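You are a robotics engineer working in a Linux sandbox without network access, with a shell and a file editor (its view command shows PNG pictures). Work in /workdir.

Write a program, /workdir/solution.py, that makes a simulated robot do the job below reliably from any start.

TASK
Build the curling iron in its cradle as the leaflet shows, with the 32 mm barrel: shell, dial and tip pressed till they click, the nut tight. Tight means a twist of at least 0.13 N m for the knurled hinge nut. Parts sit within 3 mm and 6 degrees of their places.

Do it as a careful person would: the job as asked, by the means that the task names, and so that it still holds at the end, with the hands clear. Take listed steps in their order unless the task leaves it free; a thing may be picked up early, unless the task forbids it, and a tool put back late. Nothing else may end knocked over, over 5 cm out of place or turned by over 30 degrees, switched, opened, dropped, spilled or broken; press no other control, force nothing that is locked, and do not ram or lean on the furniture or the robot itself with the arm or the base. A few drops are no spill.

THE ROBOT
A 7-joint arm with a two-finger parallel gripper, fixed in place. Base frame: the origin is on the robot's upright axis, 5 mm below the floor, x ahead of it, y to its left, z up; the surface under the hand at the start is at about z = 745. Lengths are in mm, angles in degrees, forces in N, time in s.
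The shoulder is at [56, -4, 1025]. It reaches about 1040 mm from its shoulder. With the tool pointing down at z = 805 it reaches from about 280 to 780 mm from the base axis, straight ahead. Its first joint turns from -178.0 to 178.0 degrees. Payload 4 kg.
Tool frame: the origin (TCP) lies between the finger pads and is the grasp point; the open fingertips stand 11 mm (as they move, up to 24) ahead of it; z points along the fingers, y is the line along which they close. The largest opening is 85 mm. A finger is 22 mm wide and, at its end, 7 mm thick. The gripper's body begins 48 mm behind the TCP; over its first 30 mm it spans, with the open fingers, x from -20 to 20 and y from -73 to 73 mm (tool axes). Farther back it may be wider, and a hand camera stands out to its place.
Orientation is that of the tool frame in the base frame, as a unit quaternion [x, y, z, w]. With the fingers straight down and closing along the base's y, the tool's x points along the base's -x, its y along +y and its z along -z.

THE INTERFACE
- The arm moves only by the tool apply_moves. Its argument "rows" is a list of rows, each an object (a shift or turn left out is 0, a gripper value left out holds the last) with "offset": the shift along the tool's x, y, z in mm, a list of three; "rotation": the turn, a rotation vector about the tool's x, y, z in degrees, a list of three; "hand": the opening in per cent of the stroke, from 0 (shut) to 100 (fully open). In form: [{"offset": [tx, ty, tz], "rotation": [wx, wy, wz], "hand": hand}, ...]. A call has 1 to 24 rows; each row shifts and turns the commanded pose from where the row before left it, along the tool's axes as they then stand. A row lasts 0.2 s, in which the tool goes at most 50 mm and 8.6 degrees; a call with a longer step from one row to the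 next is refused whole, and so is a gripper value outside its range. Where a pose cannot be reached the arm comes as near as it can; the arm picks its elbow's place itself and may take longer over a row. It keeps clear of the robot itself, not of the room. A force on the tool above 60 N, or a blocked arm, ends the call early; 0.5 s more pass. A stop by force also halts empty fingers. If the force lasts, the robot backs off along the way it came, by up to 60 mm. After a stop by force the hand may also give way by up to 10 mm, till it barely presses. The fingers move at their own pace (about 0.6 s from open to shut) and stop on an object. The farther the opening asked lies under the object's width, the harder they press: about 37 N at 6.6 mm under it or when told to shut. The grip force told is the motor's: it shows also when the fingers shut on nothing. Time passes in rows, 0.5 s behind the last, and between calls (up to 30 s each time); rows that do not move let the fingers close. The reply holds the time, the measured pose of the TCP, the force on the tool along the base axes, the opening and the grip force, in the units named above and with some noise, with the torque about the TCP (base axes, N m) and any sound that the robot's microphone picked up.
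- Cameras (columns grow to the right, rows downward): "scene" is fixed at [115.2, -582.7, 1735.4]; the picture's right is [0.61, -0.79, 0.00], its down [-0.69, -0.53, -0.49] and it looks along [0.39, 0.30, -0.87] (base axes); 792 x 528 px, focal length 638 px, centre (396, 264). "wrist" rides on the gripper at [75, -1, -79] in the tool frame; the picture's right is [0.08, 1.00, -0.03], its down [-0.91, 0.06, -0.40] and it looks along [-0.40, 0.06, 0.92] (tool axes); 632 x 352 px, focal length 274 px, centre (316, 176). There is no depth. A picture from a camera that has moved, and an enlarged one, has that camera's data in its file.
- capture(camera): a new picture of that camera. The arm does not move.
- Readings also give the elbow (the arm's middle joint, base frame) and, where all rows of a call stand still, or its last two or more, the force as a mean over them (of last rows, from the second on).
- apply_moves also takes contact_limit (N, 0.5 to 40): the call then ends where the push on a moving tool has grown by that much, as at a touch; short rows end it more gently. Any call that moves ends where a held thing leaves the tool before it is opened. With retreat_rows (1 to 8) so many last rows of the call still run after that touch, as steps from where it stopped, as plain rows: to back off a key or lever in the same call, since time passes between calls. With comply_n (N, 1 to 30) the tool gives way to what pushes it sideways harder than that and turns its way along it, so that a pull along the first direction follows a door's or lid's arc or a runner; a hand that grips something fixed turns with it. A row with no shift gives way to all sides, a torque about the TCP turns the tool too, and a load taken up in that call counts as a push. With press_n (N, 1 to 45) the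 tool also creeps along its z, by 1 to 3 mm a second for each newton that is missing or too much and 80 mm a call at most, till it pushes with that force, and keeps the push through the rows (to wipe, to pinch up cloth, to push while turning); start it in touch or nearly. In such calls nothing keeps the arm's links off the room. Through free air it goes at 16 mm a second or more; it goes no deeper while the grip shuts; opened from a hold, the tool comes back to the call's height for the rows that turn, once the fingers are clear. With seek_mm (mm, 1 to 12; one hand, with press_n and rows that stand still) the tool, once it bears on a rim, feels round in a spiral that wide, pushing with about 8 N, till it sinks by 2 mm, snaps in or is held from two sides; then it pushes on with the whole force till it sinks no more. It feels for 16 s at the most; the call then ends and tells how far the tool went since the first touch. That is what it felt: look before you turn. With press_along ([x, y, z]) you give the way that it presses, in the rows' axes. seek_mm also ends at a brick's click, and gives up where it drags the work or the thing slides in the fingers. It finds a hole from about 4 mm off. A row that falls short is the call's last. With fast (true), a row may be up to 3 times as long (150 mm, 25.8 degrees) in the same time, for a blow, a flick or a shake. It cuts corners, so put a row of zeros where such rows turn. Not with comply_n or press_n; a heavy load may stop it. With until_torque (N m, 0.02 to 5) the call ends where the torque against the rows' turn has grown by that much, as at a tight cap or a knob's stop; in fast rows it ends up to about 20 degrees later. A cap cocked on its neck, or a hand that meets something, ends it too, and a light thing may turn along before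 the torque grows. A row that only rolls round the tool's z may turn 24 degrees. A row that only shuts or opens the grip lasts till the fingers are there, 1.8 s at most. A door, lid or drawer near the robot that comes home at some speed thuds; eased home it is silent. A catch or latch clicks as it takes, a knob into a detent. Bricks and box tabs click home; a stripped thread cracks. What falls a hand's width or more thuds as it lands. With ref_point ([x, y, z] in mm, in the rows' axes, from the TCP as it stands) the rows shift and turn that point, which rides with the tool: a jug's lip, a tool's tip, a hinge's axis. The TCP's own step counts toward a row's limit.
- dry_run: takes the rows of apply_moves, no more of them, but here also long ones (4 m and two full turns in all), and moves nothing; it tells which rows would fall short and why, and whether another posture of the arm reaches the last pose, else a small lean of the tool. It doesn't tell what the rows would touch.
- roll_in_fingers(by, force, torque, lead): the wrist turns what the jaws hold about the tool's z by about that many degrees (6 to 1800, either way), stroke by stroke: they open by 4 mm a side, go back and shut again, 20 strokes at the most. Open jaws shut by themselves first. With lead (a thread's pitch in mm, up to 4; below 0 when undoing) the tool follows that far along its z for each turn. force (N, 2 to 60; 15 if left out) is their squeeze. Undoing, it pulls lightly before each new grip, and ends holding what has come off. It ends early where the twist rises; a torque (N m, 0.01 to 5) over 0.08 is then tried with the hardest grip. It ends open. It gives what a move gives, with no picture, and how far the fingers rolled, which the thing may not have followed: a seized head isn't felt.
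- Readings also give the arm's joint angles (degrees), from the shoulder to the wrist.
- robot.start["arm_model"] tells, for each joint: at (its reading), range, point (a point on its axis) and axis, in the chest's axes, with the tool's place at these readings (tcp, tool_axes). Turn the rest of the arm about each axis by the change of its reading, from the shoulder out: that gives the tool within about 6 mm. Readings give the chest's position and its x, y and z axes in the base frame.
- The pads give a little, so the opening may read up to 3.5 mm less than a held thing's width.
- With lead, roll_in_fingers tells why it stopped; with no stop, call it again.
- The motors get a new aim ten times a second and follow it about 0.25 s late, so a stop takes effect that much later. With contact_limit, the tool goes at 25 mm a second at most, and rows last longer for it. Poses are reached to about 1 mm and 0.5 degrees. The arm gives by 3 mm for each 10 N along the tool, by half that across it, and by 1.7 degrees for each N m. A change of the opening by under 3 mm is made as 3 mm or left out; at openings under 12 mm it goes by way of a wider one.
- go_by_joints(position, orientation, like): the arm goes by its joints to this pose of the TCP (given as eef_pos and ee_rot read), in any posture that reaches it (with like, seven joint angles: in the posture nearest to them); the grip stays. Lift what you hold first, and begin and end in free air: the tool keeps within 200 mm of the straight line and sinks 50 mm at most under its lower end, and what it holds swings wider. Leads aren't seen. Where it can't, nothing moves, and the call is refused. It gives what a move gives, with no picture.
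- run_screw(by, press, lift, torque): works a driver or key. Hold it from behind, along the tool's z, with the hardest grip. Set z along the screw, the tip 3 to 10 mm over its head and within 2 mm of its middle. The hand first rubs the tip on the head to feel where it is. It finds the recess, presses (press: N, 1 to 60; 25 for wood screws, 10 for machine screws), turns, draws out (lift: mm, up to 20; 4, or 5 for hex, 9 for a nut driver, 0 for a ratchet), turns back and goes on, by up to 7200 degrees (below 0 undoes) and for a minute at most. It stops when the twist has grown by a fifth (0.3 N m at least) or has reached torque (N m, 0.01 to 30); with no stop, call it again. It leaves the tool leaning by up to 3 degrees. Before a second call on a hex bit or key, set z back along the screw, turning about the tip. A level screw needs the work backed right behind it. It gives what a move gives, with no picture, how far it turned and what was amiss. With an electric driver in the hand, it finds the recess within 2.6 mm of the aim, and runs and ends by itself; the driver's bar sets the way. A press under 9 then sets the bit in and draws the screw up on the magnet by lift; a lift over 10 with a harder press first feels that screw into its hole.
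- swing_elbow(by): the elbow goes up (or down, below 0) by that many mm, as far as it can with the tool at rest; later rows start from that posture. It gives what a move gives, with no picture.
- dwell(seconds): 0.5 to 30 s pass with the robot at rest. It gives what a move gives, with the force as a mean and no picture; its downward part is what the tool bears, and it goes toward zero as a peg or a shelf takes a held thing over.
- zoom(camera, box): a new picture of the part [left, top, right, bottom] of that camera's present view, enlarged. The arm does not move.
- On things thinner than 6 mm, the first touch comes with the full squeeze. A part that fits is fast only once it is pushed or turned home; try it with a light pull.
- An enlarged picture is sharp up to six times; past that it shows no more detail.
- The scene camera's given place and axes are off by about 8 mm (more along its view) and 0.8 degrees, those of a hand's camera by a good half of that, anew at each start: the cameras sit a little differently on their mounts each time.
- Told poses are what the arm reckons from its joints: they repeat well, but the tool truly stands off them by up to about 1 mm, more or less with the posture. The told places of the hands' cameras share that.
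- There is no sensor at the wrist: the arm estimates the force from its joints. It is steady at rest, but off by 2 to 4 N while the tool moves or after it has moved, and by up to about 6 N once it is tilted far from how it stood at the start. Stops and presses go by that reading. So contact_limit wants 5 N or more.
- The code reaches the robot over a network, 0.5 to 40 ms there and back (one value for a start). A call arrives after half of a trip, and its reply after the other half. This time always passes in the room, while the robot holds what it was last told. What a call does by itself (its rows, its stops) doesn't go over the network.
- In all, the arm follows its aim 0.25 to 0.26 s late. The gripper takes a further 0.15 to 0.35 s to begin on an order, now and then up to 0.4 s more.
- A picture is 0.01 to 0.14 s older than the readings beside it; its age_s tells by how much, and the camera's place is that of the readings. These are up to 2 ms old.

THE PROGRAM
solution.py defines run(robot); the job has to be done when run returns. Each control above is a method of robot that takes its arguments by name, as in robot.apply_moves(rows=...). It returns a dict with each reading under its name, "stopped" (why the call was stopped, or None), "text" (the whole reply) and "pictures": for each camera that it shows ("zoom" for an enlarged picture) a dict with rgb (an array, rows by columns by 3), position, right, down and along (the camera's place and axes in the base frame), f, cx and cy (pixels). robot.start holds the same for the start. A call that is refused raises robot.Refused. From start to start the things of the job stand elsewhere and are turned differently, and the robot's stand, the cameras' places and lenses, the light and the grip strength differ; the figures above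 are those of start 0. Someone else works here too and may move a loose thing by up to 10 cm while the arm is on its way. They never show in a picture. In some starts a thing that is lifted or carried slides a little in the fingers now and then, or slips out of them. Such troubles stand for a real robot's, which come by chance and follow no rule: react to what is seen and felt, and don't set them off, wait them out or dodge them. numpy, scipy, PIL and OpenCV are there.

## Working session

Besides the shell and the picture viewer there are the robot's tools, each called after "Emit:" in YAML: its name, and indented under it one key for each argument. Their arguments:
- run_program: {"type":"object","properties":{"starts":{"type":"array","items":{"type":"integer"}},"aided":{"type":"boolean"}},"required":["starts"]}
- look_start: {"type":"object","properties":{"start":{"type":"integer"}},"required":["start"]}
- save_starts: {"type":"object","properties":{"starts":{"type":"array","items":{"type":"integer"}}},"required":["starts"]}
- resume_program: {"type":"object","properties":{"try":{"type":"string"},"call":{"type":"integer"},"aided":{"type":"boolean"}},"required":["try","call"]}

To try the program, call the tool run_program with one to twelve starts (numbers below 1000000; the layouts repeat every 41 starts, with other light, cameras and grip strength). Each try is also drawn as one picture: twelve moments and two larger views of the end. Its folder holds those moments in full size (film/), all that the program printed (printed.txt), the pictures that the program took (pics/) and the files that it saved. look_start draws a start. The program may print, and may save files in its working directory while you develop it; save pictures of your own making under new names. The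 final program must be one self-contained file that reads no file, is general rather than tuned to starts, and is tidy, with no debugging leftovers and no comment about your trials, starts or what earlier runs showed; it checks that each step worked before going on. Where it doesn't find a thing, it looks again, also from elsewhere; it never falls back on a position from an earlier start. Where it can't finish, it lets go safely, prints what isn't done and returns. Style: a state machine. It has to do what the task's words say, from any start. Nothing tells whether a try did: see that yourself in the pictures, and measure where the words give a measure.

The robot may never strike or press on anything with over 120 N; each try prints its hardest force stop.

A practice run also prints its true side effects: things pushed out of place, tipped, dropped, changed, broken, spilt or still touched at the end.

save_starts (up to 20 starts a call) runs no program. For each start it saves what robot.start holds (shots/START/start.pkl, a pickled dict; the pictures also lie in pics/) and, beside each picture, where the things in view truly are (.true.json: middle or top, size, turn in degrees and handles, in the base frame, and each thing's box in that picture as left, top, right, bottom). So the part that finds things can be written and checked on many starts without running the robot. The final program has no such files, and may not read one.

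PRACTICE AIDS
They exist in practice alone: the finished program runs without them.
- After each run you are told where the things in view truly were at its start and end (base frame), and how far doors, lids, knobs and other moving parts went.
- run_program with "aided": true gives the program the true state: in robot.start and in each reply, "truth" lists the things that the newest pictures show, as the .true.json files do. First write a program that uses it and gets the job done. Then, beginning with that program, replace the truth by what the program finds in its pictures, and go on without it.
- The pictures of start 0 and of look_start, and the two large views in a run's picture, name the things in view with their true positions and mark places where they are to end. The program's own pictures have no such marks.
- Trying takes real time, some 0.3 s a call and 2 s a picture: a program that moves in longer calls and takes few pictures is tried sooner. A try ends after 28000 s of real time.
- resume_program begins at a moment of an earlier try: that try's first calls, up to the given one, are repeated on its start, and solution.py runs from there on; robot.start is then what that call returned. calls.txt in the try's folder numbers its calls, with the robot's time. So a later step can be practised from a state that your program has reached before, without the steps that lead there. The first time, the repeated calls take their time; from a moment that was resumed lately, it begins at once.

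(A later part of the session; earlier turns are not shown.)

View /workdir/tmp/leaf_a.png

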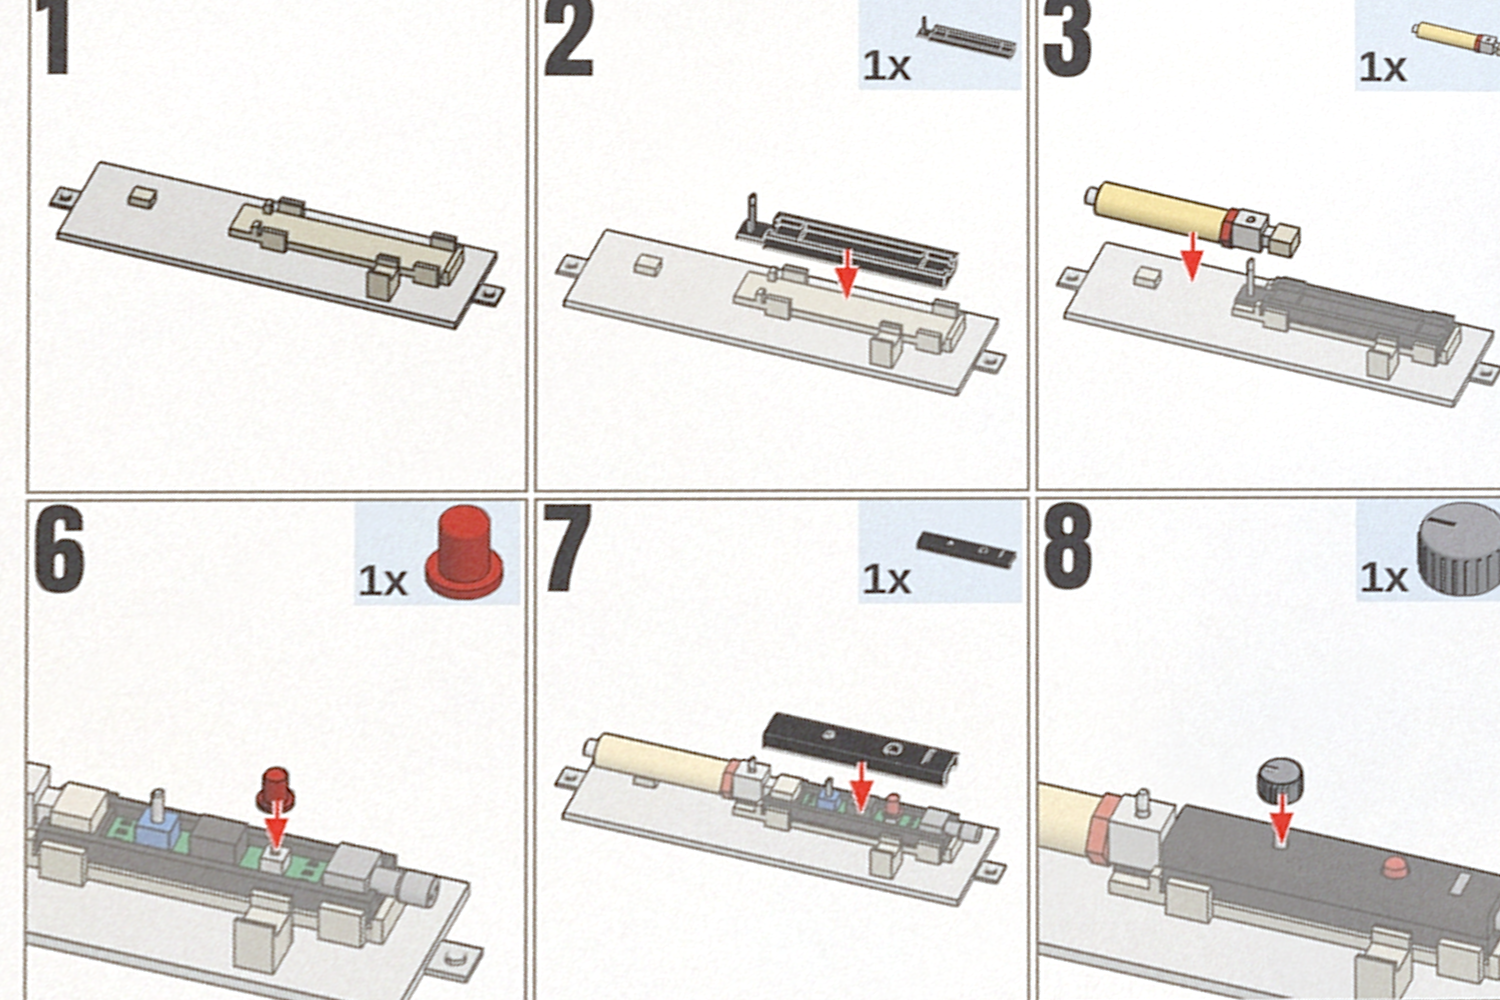

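View /workdir/tmp/leaf_b.png

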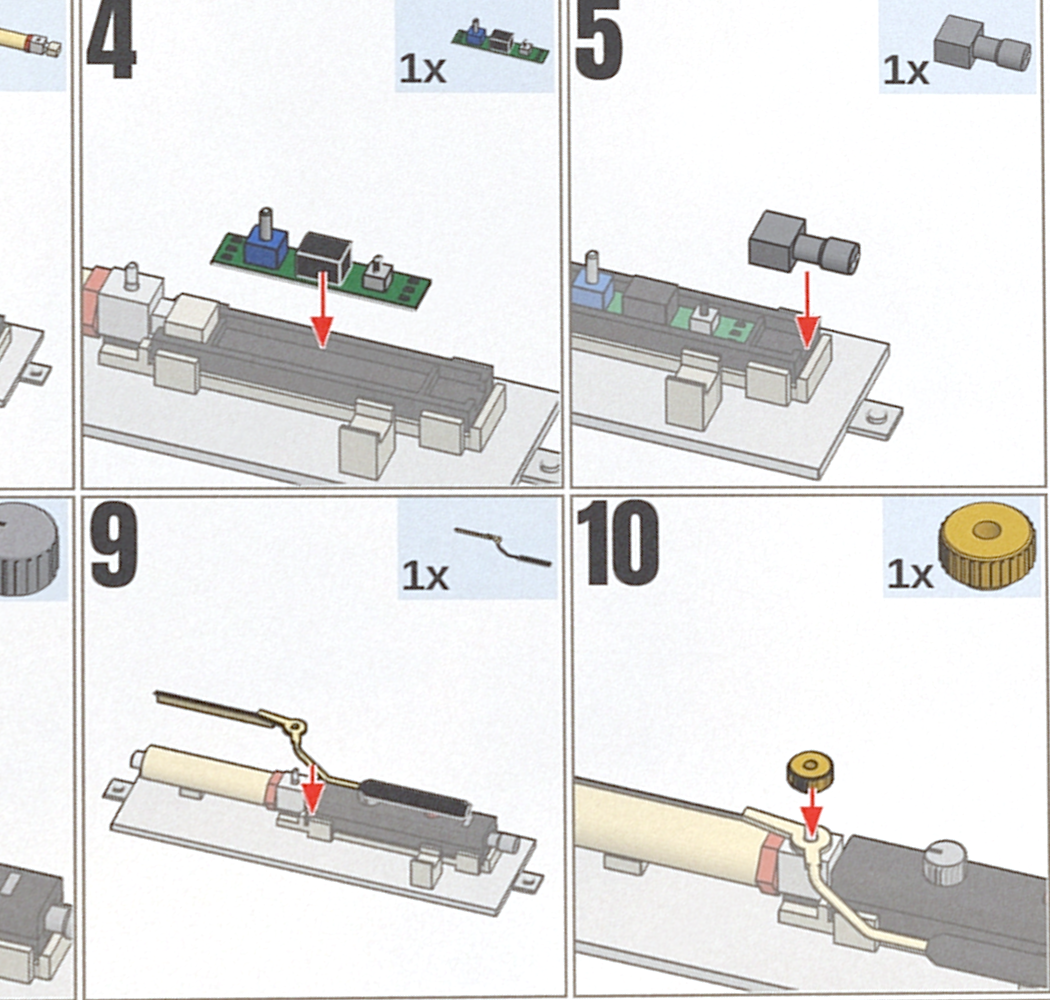

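View /workdir/tmp/leaf_c.png

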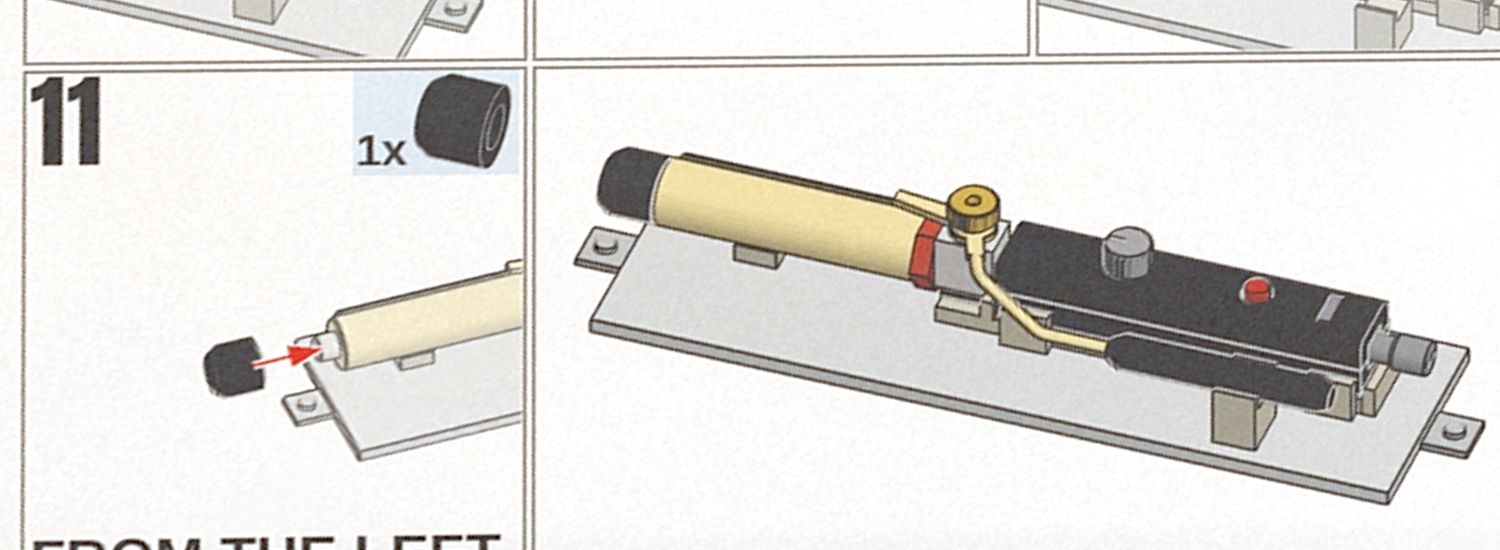

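View /workdir/tmp/leaf_d.png

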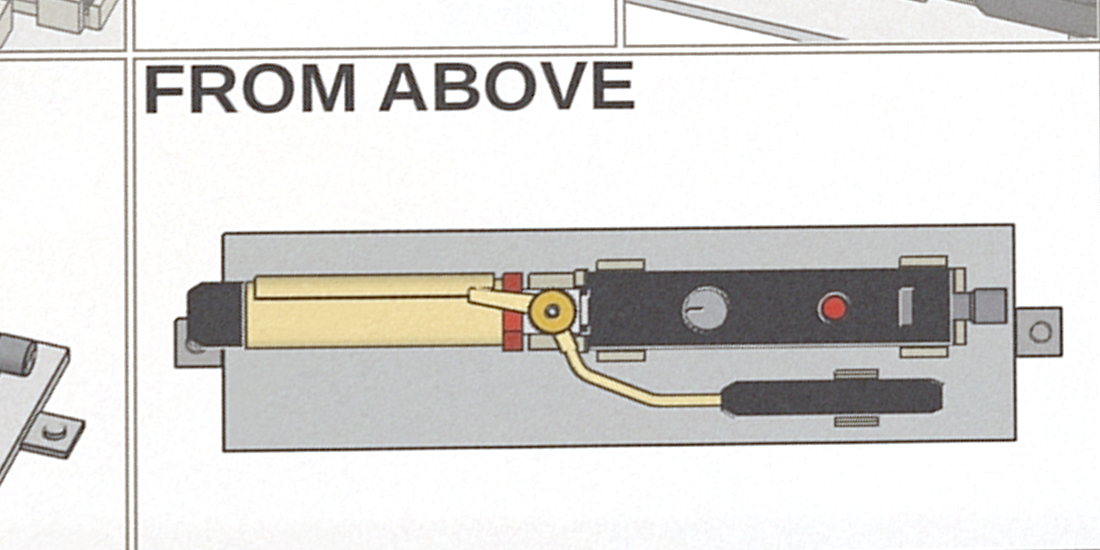

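```bash
cd /workdir; cat > tmp/mont.py <<'E'
import cv2,sys,numpy as np
def mont(files,out,cols,w=None,gain=True):
    ims=[]
    for f in files:
        im=cv2.imread(f) if isinstance(f,str) else f
        if gain: im=(np.clip(im/np.percentile(im,99),0,1)**0.7*255).astype(np.uint8)
        if w: im=cv2.resize(im,(w,int(im.shape[0]*w/im.shape[1])),interpolation=cv2.INTER_AREA if w<im.shape[1] else cv2.INTER_CUBIC)
        ims.append(im)
    H=max(i.shape[0] for i in ims);W=max(i.shape[1] for i in ims)
    rows=(len(ims)+cols-1)//cols
    o=np.zeros((rows*H,cols*W,3),np.uint8)
    for k,i in enumerate(ims): o[k//cols*H:k//cols*H+i.shape[0],k%cols*W:k%cols*W+i.shape[1]]=i
    cv2.imwrite(out,o)
if __name__=='__main__':
    mont(sys.argv[4:],sys.argv[1],int(sys.argv[2]),int(sys.argv[3]) or None)
E
P=runs/003_start0/pics; python3 tmp/mont.py tmp/a.png 2 0 $P/016_zoom.png $P/017_zoom.png $P/018_zoom.png $P/019_zoom.png $P/020_zoom.png $P/021_zoom.png
python3 tmp/mont.py tmp/b.png 2 0 $P/022_zoom.png $P/023_zoom.png $P/024_zoom.png $P/025_zoom.png $P/027_zoom.png $P/028_zoom.png
python3 tmp/mont.py tmp/c.png 3 640 $(for i in 1 2 3 4 5 6 7 8 9 10 11 12; do echo shots/$i/pics/000_scene.png; done)
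```

```text
(no output)
```

View /workdir/tmp/a.png

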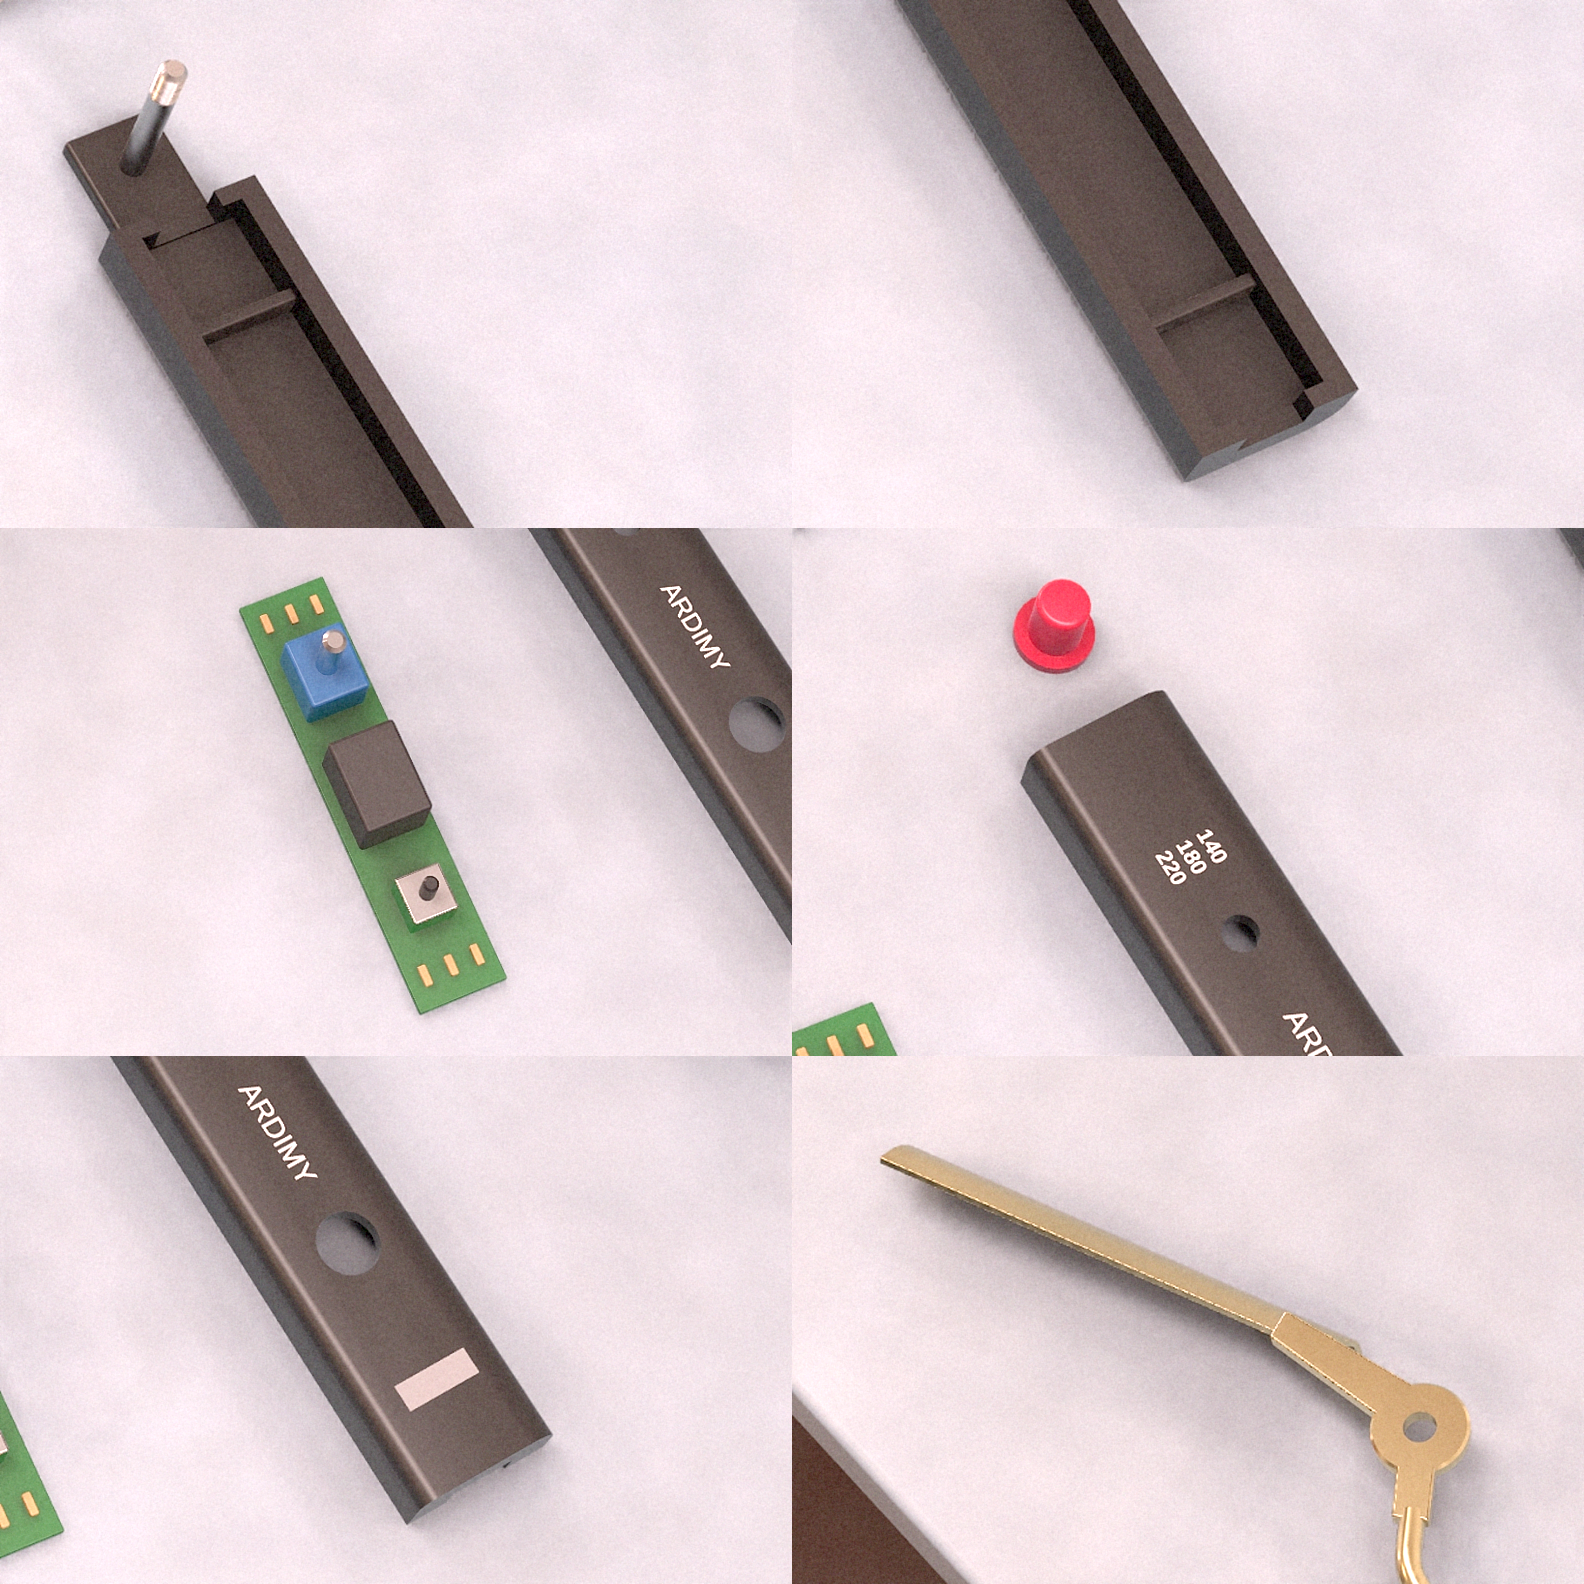

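View /workdir/tmp/b.png

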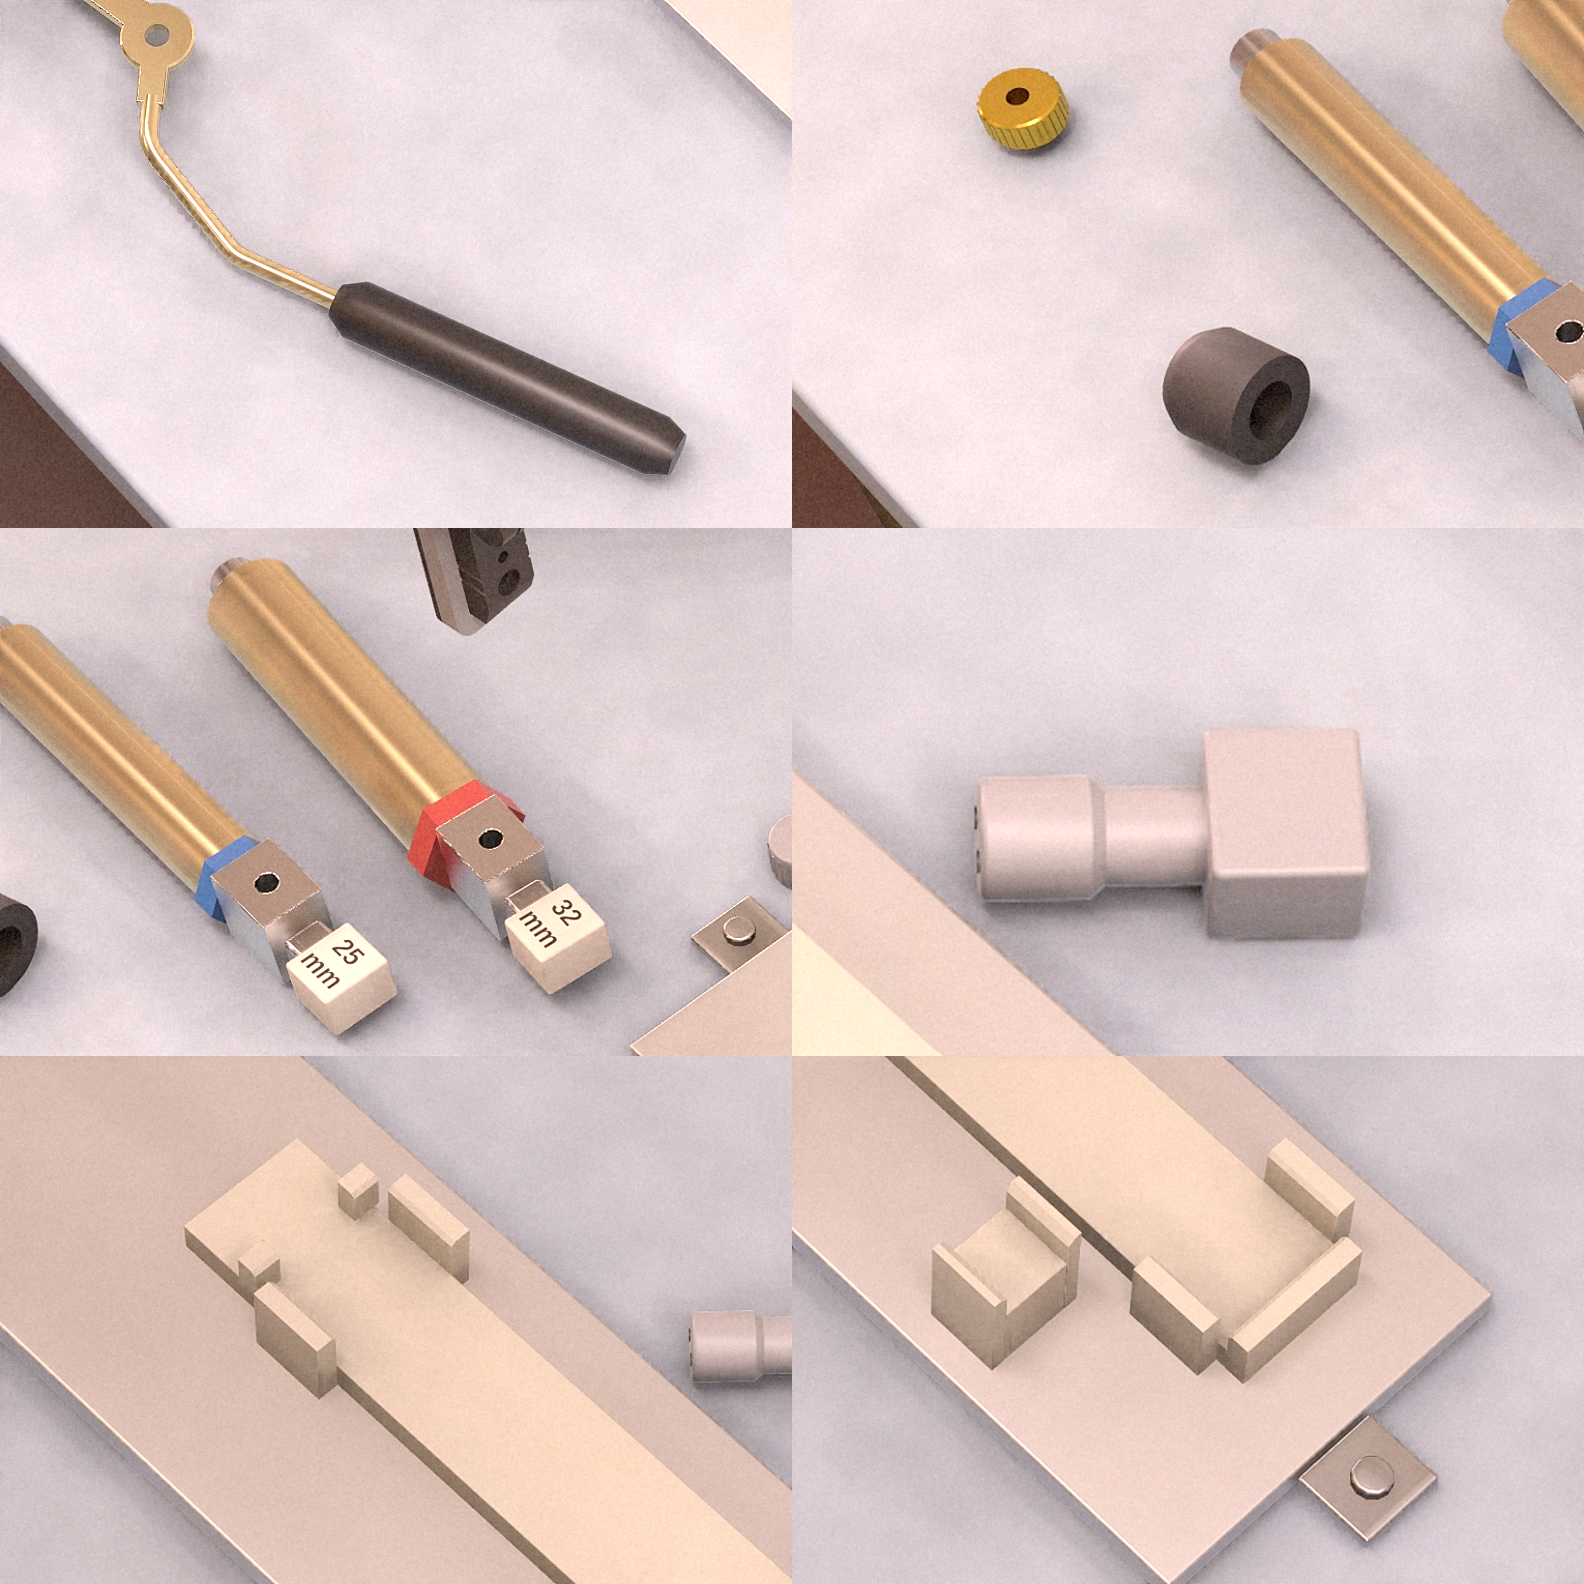

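View /workdir/tmp/c.png

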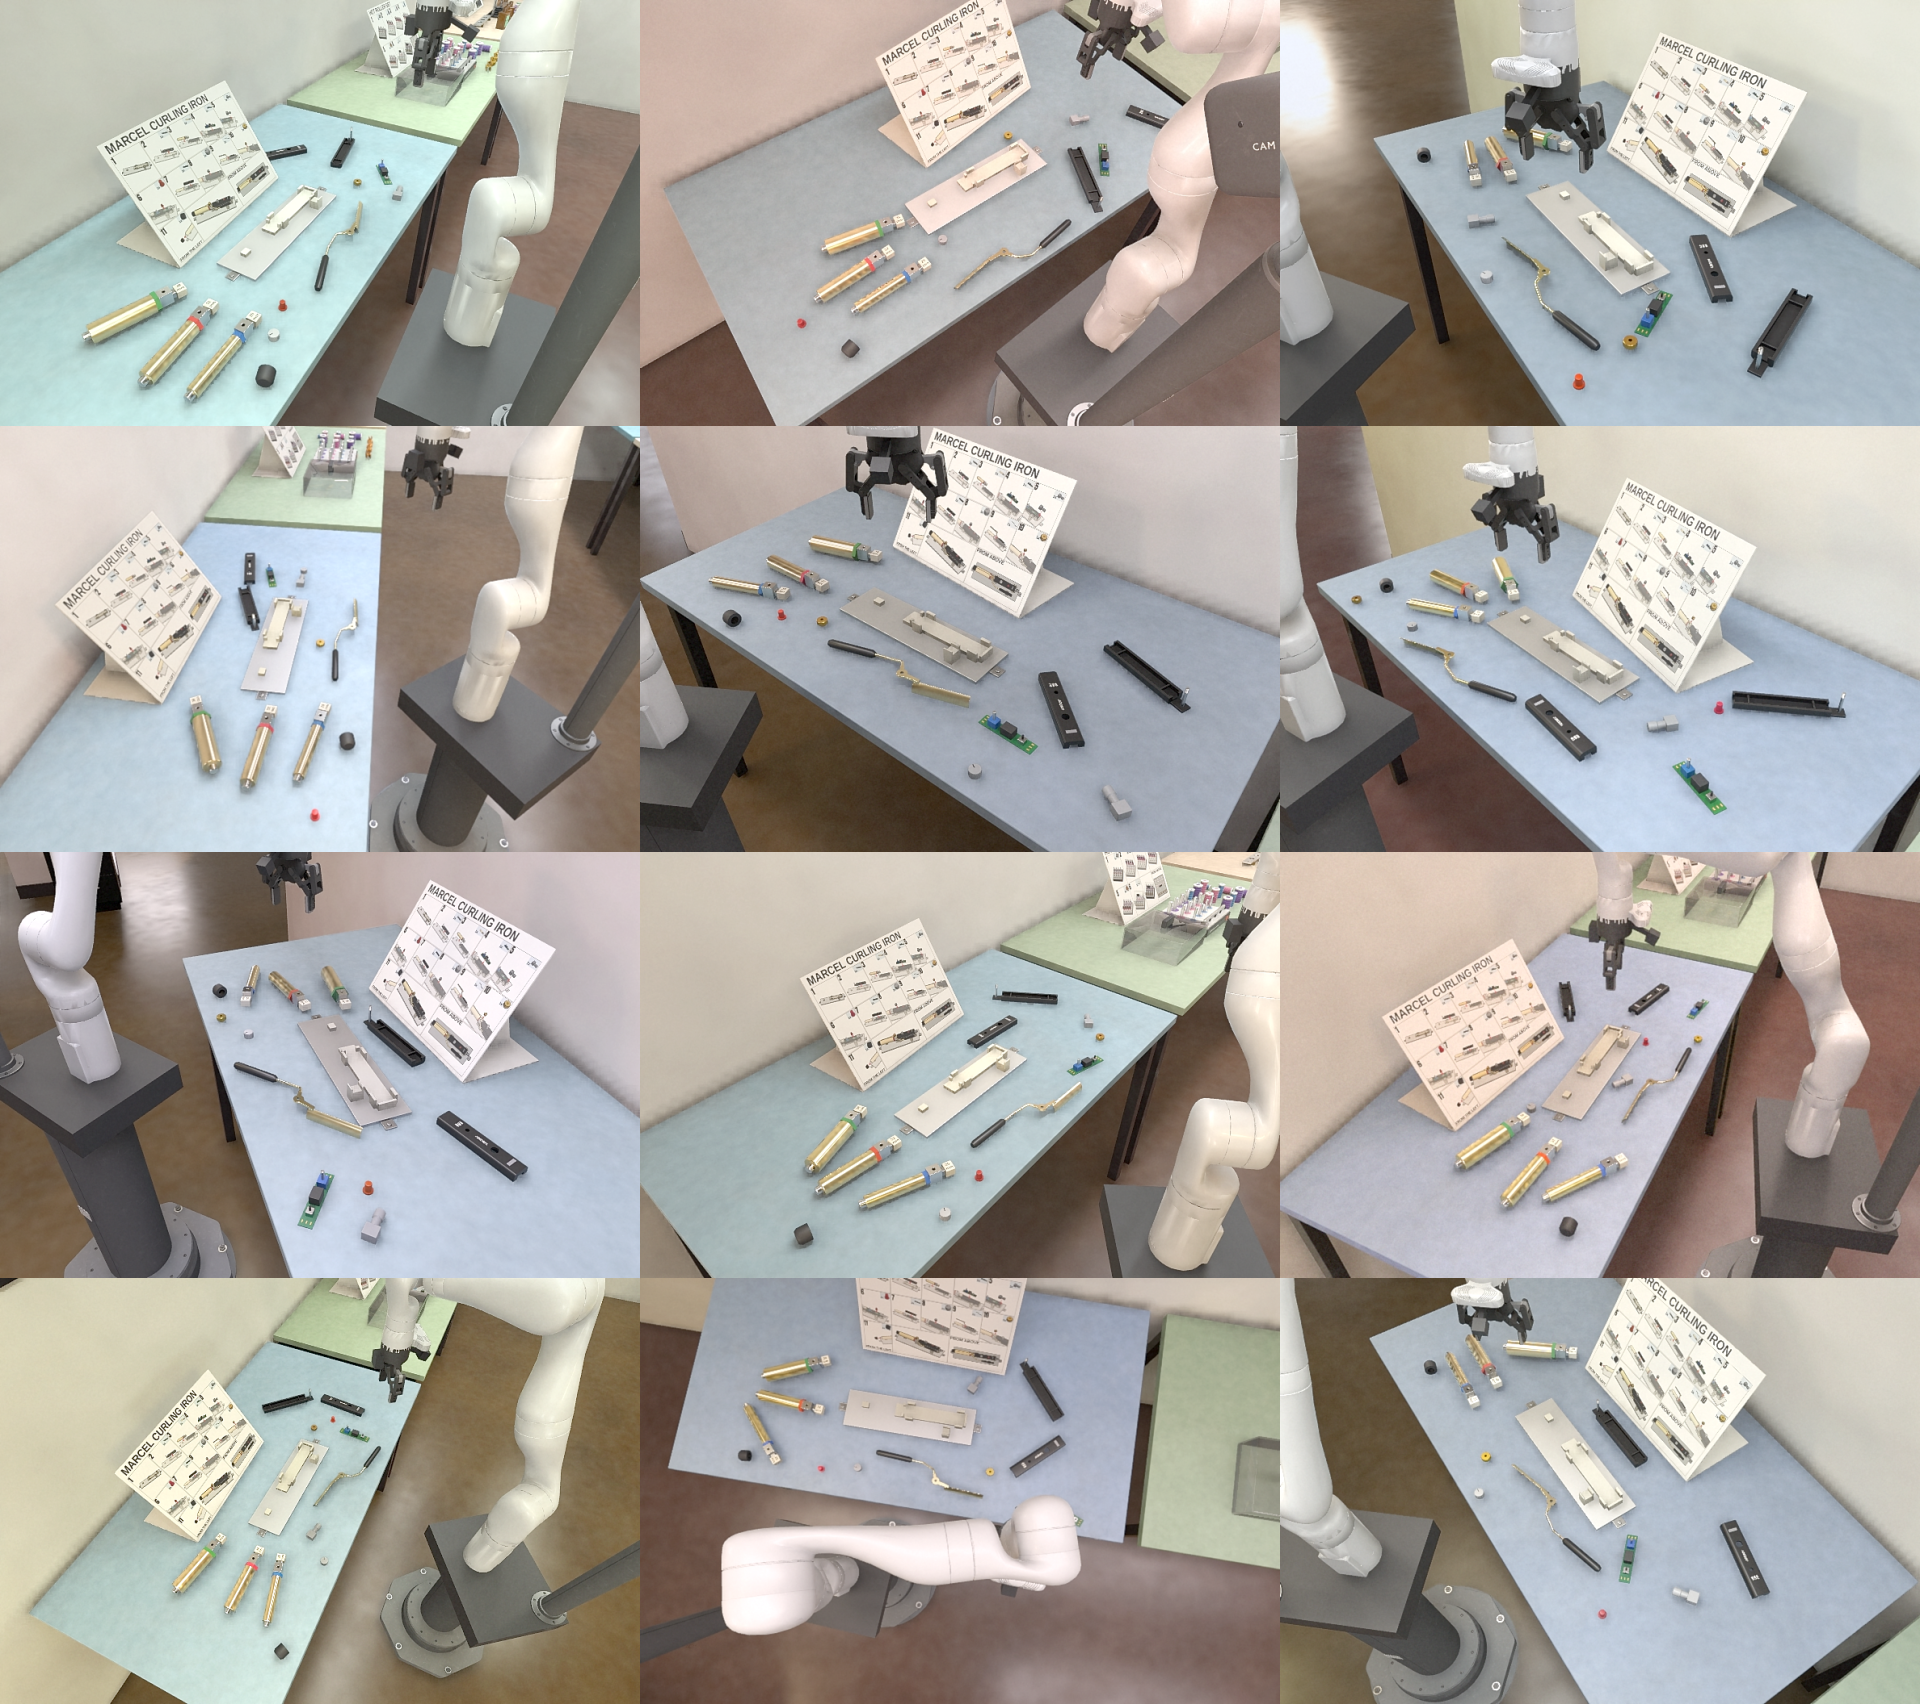

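```bash
cd /workdir; cat > tmp/tab.py <<'E'
import json,pickle,numpy as np
T={}
for s in range(20):
    d=pickle.load(open(f'shots/{s}/start.pkl','rb'))
    p=d['pictures']['scene'];w=d['pictures']['wrist']
    print(s,d['eef_pos'],d['ee_rot'],d['joint angles'],'cam',p['position'],p['f'],p['rgb'].shape,'w',w['f'],w['rgb'].shape,np.round(w['position']-d['eef_pos']))
    for c in ('scene','wrist'):
        for t in json.load(open(f'shots/{s}/pics/000_{c}.true.json'))['things']:
            T.setdefault(t['name'],{})[s]=t
for n,v in T.items():
    print(n,list(v.values())[0]['size'])
    print('  '+'; '.join(f"{s}:{[int(x) for x in t['centre']]} {int(t['yaw'])}/{t['tilt']}" for s,t in v.items()))
E
python3 tmp/tab.py
```

```text
0 [479.5, -30.5, 1078.3] [0.0, 1.0, 0.0, 0.001] [-48.2, 31.7, -75.2, 81.4, 30.5, 89.7, 155.2] cam [ 115.2 -582.7 1735.4] 638.2 (528, 792, 3) w 274.1 (352, 632, 3) [-76.  -1.  79.]
1 [297.1, -350.9, 1084.3] [-0.001, 1.0, 0.0, 0.0] [-55.9, 15.3, 0.4, 81.4, -0.1, 83.2, -123.7] cam [  68.3  626.3 1421.6] 545.7 (528, 792, 3) w 323.2 (352, 632, 3) [-82.  -5.  77.]
2 [400.0, -227.0, 1098.5] [-0.002, 1.0, -0.001, 0.0] [-10.9, 13.6, 30.4, 82.6, -6.8, 85.5, -138.7] cam [ -27.7  472.9 1730.6] 603.9 (528, 792, 3) w 311.8 (352, 632, 3) [-83.   3.  81.]
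3 [286.2, -360.2, 1010.2] [0.0, 1.0, 0.0, 0.0] [-57.9, 17.8, 0.2, 91.8, -0.1, 70.4, -121.8] cam [-359.9 -734.9 1425.5] 725.3 (528, 792, 3) w 302.1 (352, 632, 3) [-86.   4.  80.]
4 [-66.6, -370.7, 1062.5] [0.0, 1.0, 0.0, 0.0] [-109.1, 11.5, -0.1, 90.4, 0.0, 78.0, -70.9] cam [ 701.3  356.3 1494.4] 538.2 (528, 792, 3) w 323.4 (352, 632, 3) [-86.   5.  83.]
5 [225.4, -410.2, 1088.9] [0.0, 1.0, 0.0, -0.001] [-53.3, 18.1, 21.5, 77.6, -6.5, 85.5, -105.6] cam [-564.2 -602.3 1492.7] 725.3 (528, 792, 3) w 315.2 (352, 632, 3) [-85.   3.  81.]
6 [383.2, -233.5, 1001.9] [0.0, 1.0, 0.0, 0.0] [-20.3, 15.0, 20.2, 98.1, -5.5, 67.8, -138.0] cam [-299.3 -841.9 1441.3] 711.8 (528, 792, 3) w 339.0 (352, 632, 3) [-79.  -0.  80.]
7 [512.8, -179.2, 989.4] [0.0, 1.0, 0.0, 0.0] [4.0, 30.3, 41.9, 83.2, -20.5, 74.3, -140.4] cam [-363.  -868.4 1402.2] 638.1 (528, 792, 3) w 309.2 (352, 632, 3) [-84.  -1.  83.]
8 [-115.1, -445.1, 1035.3] [0.0, 1.0, -0.001, 0.001] [-97.9, 24.3, 21.6, 78.6, -9.0, 78.7, -60.5] cam [ 391.1  536.4 1549.9] 622.8 (528, 792, 3) w 275.5 (352, 632, 3) [-85.  -1.  82.]
9 [518.5, -163.7, 1024.5] [-0.001, 1.0, 0.0, 0.001] [6.0, 28.7, 42.4, 78.8, -19.3, 79.7, -143.6] cam [ 353.6  909.2 1664.6] 694.3 (528, 792, 3) w 281.9 (352, 632, 3) [-81.  -1.  80.]
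10 [247.9, -431.0, 1026.7] [0.001, 1.0, 0.0, 0.001] [-66.4, 23.0, 0.4, 81.0, -0.2, 76.0, -113.3] cam [ 597.6  318.4 1703.1] 447.8 (528, 792, 3) w 287.7 (352, 632, 3) [-79.  -4.  80.]
11 [245.5, -388.9, 1087.9] [-0.001, 1.0, 0.001, 0.0] [-49.7, 16.5, 21.0, 79.9, -5.9, 84.7, -109.5] cam [ 230.  -281.9 1886.9] 505.2 (528, 792, 3) w 311.6 (352, 632, 3) [-77.   3.  79.]
12 [481.5, -250.6, 992.3] [0.001, 1.0, 0.001, 0.0] [-13.9, 28.2, 27.2, 81.7, -13.1, 73.2, -138.0] cam [-288.2 -566.9 1764.8] 636.2 (528, 792, 3) w 278.2 (352, 632, 3) [-80.   1.  76.]
13 [274.5, -369.4, 1102.3] [0.001, 1.0, 0.0, 0.0] [-44.1, 15.8, 22.1, 78.4, -5.9, 86.9, -114.3] cam [  63.   669.7 1547.1] 496.4 (528, 792, 3) w 343.1 (352, 632, 3) [-83.   5.  82.]
14 [462.7, -285.8, 1039.3] [0.001, 1.0, -0.001, 0.0] [-18.0, 27.1, 28.8, 74.9, -12.8, 81.2, -133.9] cam [ 120.8  731.1 1539.3] 533.8 (528, 792, 3) w 294.0 (352, 632, 3) [-76.  -3.  76.]
15 [456.4, 56.0, 1096.9] [0.001, 1.0, 0.0, 0.0] [-40.4, 35.7, -89.0, 81.9, 35.9, 96.0, 135.9] cam [-209.3 -660.7 1449. ] 615.2 (528, 792, 3) w 283.2 (352, 632, 3) [-78.  -5.  80.]
16 [331.4, -342.5, 1079.8] [0.0, 1.0, 0.0, 0.0] [-34.5, 17.7, 24.4, 80.2, -7.2, 83.6, -121.3] cam [-174.7 -793.2 1537.4] 709.0 (528, 792, 3) w 320.7 (352, 632, 3) [-77.   5.  81.]
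17 [347.1, -301.3, 1061.0] [-0.001, 1.0, -0.001, 0.0] [-45.8, 14.8, 1.0, 86.4, -0.2, 78.7, -133.2] cam [-215.  -631.3 1439.9] 695.8 (528, 792, 3) w 324.4 (352, 632, 3) [-78.   6.  79.]
18 [268.6, -330.2, 1092.9] [0.0, 1.0, -0.001, 0.0] [-56.9, 10.6, 1.2, 86.0, -0.2, 83.3, -121.9] cam [ 551.9  632.8 1422.7] 580.6 (528, 792, 3) w 335.0 (352, 632, 3) [-82.  -0.  78.]
19 [392.9, -323.1, 1045.7] [0.0, 1.0, 0.0, 0.0] [-30.9, 22.0, 20.2, 80.0, -7.5, 79.3, -128.9] cam [-240.7 -426.6 1707. ] 704.2 (528, 792, 3) w 340.8 (352, 632, 3) [-83.  -5.  78.]
lower handle shell [198.0, 36.0, 49.0]
  0:[649, -542, 769] -119/0; 1:[555, -524, 765] 100/0; 2:[357, -253, 763] -27/0; 3:[355, -708, 757] -11/0; 4:[323, -603, 763] -107/0; 5:[279, -845, 769] 38/0; 6:[532, -698, 764] 114/0; 7:[498, -455, 756] -116/0; 8:[291, -833, 765] 175/0; 9:[709, -463, 757] -71/0; 10:[504, -723, 769] 10/0; 11:[691, -428, 762] -137/0; 12:[442, -508, 764] -139/0; 13:[633, -328, 768] 108/0; 14:[537, -378, 763] -85/0; 15:[487, -670, 764] 99/0; 16:[609, -425, 771] 73/0; 17:[456, -531, 760] -96/0; 18:[353, -728, 765] 11/0; 19:[405, -754, 761] -53/0
medium barrel [33.0, 38.0, 197.0]
  0:[582, 131, 761] 78/90; 1:[517, 282, 757] 91/90; 2:[485, 352, 755] 91/90; 3:[636, -7, 749] 49/90; 4:[516, -159, 755] 48/90; 5:[534, -82, 762] 61/90; 6:[534, 119, 756] 85/90; 7:[534, -136, 748] 66/90; 8:[652, -142, 757] 47/90; 9:[631, 194, 749] 71/90; 10:[722, -58, 761] 58/90; 11:[492, 262, 754] 89/90; 12:[627, -130, 756] 38/90; 13:[481, 297, 760] 92/90; 14:[494, 256, 755] 84/90; 15:[701, 15, 756] 59/90; 16:[690, 47, 763] 58/90; 17:[586, 138, 752] 71/90; 18:[708, -10, 757] 51/90; 19:[507, -104, 753] 57/90
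control board [109.0, 24.0, 36.0]
  0:[417, -504, 763] -121/0; 1:[397, -456, 758] 124/0; 2:[376, -341, 756] -44/0; 3:[318, -511, 750] -2/0; 4:[190, -719, 756] 68/0; 5:[110, -596, 763] -124/0; 6:[281, -638, 757] -119/0; 7:[49, -570, 750] -164/0; 8:[148, -510, 758] -142/0; 9:[321, -497, 750] -113/0; 10:[296, -523, 762] 142/0; 11:[355, -567, 755] -108/0; 12:[129, -568, 757] 177/0; 13:[493, -420, 761] -99/0; 14:[286, -389, 756] -150/0; 15:[317, -489, 758] -141/0; 16:[329, -458, 764] -147/0; 17:[638, -521, 753] -8/0; 18:[227, -471, 759] -144/0; 19:[330, -575, 754] 42/0
cord swivel [52.0, 24.0, 18.0]
  0:[647, -274, 754] 130/1; 1:[324, -371, 749] -83/1; 2:[512, -389, 747] -114/1; 3:[415, -104, 741] -51/1; 4:[125, -641, 747] -130/1; 5:[-12, -763, 754] 26/1; 6:[368, -529, 748] 135/1; 7:[55, -672, 741] 9/1; 8:[116, -711, 749] -92/1; 9:[491, -129, 741] 41/1; 10:[510, -168, 753] -135/1; 11:[664, -241, 746] -23/1; 12:[62, -692, 748] 76/1; 13:[410, -252, 752] 65/1; 14:[443, -406, 747] 39/1; 15:[285, -371, 749] 149/1; 16:[301, -235, 755] -120/1; 17:[224, -525, 744] -70/1; 18:[288, -372, 750] -16/1; 19:[9, -465, 745] 109/1
power button [17.0, 17.0, 19.0]
  0:[549, -446, 754] 54/0; 1:[399, 121, 750] -108/0; 2:[462, 499, 748] -158/0; 3:[136, -463, 742] 93/0; 4:[499, 23, 748] 180/0; 5:[383, -101, 754] -63/0; 6:[462, -595, 749] -21/0; 7:[110, -628, 741] -98/0; 8:[409, -134, 750] -87/0; 9:[453, -303, 742] 65/0; 10:[356, -607, 754] -118/0; 11:[328, 130, 747] 104/0; 12:[2, -529, 749] 6/0; 13:[391, 455, 753] 41/0; 14:[388, 424, 748] -167/0; 15:[609, -74, 749] 27/0; 16:[474, 34, 756] -74/0; 17:[292, -212, 745] 90/0; 18:[525, 18, 750] 141/0; 19:[326, -142, 746] -45/0
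iron clamp [320.0, 72.0, 27.0]
  0:[392, -220, 758] -77/0; 1:[377, -111, 754] 107/0; 2:[307, 35, 752] -85/0; 3:[290, -321, 746] -112/0; 4:[164, -348, 752] 55/0; 5:[237, -378, 758] 76/0; 6:[295, -104, 753] -83/0; 7:[219, -394, 745] 96/0; 8:[300, -317, 754] 49/0; 9:[399, -141, 746] -104/0; 10:[359, -348, 758] -134/0; 11:[380, -172, 751] 90/0; 12:[205, -394, 753] -124/0; 13:[366, -20, 757] -60/0; 14:[385, -132, 752] 91/0; 15:[412, -185, 753] 51/0; 16:[448, -209, 760] -125/0; 17:[386, -188, 749] -101/0; 18:[427, -213, 754] -118/0; 19:[299, -95, 750] 62/0
upper handle shell [170.0, 36.0, 17.0]
  0:[498, -545, 753] -114/0; 1:[725, -413, 749] -129/0; 2:[376, -559, 747] -157/0; 3:[463, -563, 741] -149/0; 4:[226, -796, 747] -117/0; 5:[176, -684, 753] -165/0; 6:[271, -378, 748] 70/0; 7:[303, -738, 740] -109/0; 8:[387, -647, 749] -131/0; 9:[468, -517, 741] 62/0; 10:[305, -673, 753] 141/0; 11:[498, -458, 746] -43/0; 12:[159, -810, 748] 24/0; 13:[497, -542, 752] 180/0; 14:[301, -514, 747] -167/0; 15:[372, -579, 748] -105/0; 16:[437, -710, 755] -39/0; 17:[320, -406, 744] -5/0; 18:[204, -637, 749] -50/0; 19:[121, -448, 745] -120/0
heat dial [22.0, 22.0, 14.0]
  0:[640, 15, 752] 147/0; 1:[377, 191, 747] -119/0; 2:[439, 143, 745] -97/0; 3:[274, -211, 739] -101/0; 4:[86, -689, 746] -33/0; 5:[21, -549, 752] -152/0; 6:[357, 84, 747] 56/0; 7:[334, -176, 739] -16/0; 8:[469, -40, 747] 109/0; 9:[688, 0, 739] 163/0; 10:[499, -70, 751] 83/0; 11:[353, 29, 744] -87/0; 12:[238, -217, 746] -149/0; 13:[347, 187, 750] -146/0; 14:[355, -403, 745] 147/0; 15:[165, -465, 747] 140/0; 16:[371, -174, 754] 40/0; 17:[593, -208, 742] -87/0; 18:[318, -516, 748] -101/0; 19:[505, 96, 743] -130/0
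knurled hinge nut [22.0, 22.0, 14.0]
  0:[487, 310, 752] 162/0; 1:[444, -369, 747] 62/0; 2:[588, -192, 745] -18/0; 3:[235, -502, 739] -24/0; 4:[237, -361, 746] 161/0; 5:[370, -194, 752] -9/0; 6:[368, 286, 747] 33/0; 7:[349, -77, 739] -116/0; 8:[94, -630, 747] 97/0; 9:[314, -339, 739] 96/0; 10:[433, -578, 751] 44/0; 11:[424, -336, 744] -102/0; 12:[335, -209, 746] -5/0; 13:[773, -424, 750] -66/0; 14:[413, 93, 745] 130/0; 15:[654, -256, 747] 159/0; 16:[323, -370, 754] -93/0; 17:[403, 32, 742] 73/0; 18:[585, 98, 748] 171/0; 19:[236, -591, 743] 151/0
cool tip [31.0, 31.0, 26.0]
  0:[453, 186, 760] -147/90; 1:[341, 275, 756] -139/90; 2:[348, 448, 754] -143/90; 3:[577, 169, 748] 156/90; 4:[362, -68, 754] 176/90; 5:[351, -5, 760] 169/90; 6:[446, 271, 755] 167/90; 7:[434, 11, 747] -173/90; 8:[717, 22, 756] 149/90; 9:[526, 311, 748] -164/90; 10:[650, 142, 760] 145/90; 11:[315, 345, 753] -148/90; 12:[587, 1, 755] 138/90; 13:[336, 288, 759] -158/90; 14:[398, 364, 754] 175/90; 15:[619, 97, 755] 164/90; 16:[572, 182, 762] 152/90; 17:[420, 121, 751] 177/90; 18:[680, 112, 756] 170/90; 19:[452, 58, 752] 178/90
thin barrel [30.0, 30.0, 197.0]
  0:[526, 175, 760] 82/90; 6:[439, 68, 754] 103/90; 7:[508, -32, 747] 33/90; 9:[518, 188, 747] 42/90; 12:[561, -88, 754] 37/90; 15:[639, 37, 755] 55/90; 19:[434, -43, 751] 44/90
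leaflet [420.0, 193.0, 265.0]
  6:[646, -366, 872] -118/0; 7:[642, -520, 865] -123/0; 9:[847, -129, 865] -113/0; 12:[554, -610, 872] -138/0; 14:[785, -172, 871] -102/0; 19:[558, -534, 869] -126/0
thick barrel [39.0, 45.0, 197.0]
  6:[621, 38, 759] 46/90; 7:[609, -231, 751] 43/90; 12:[679, -273, 759] 85/90; 19:[619, -122, 756] 43/90
```

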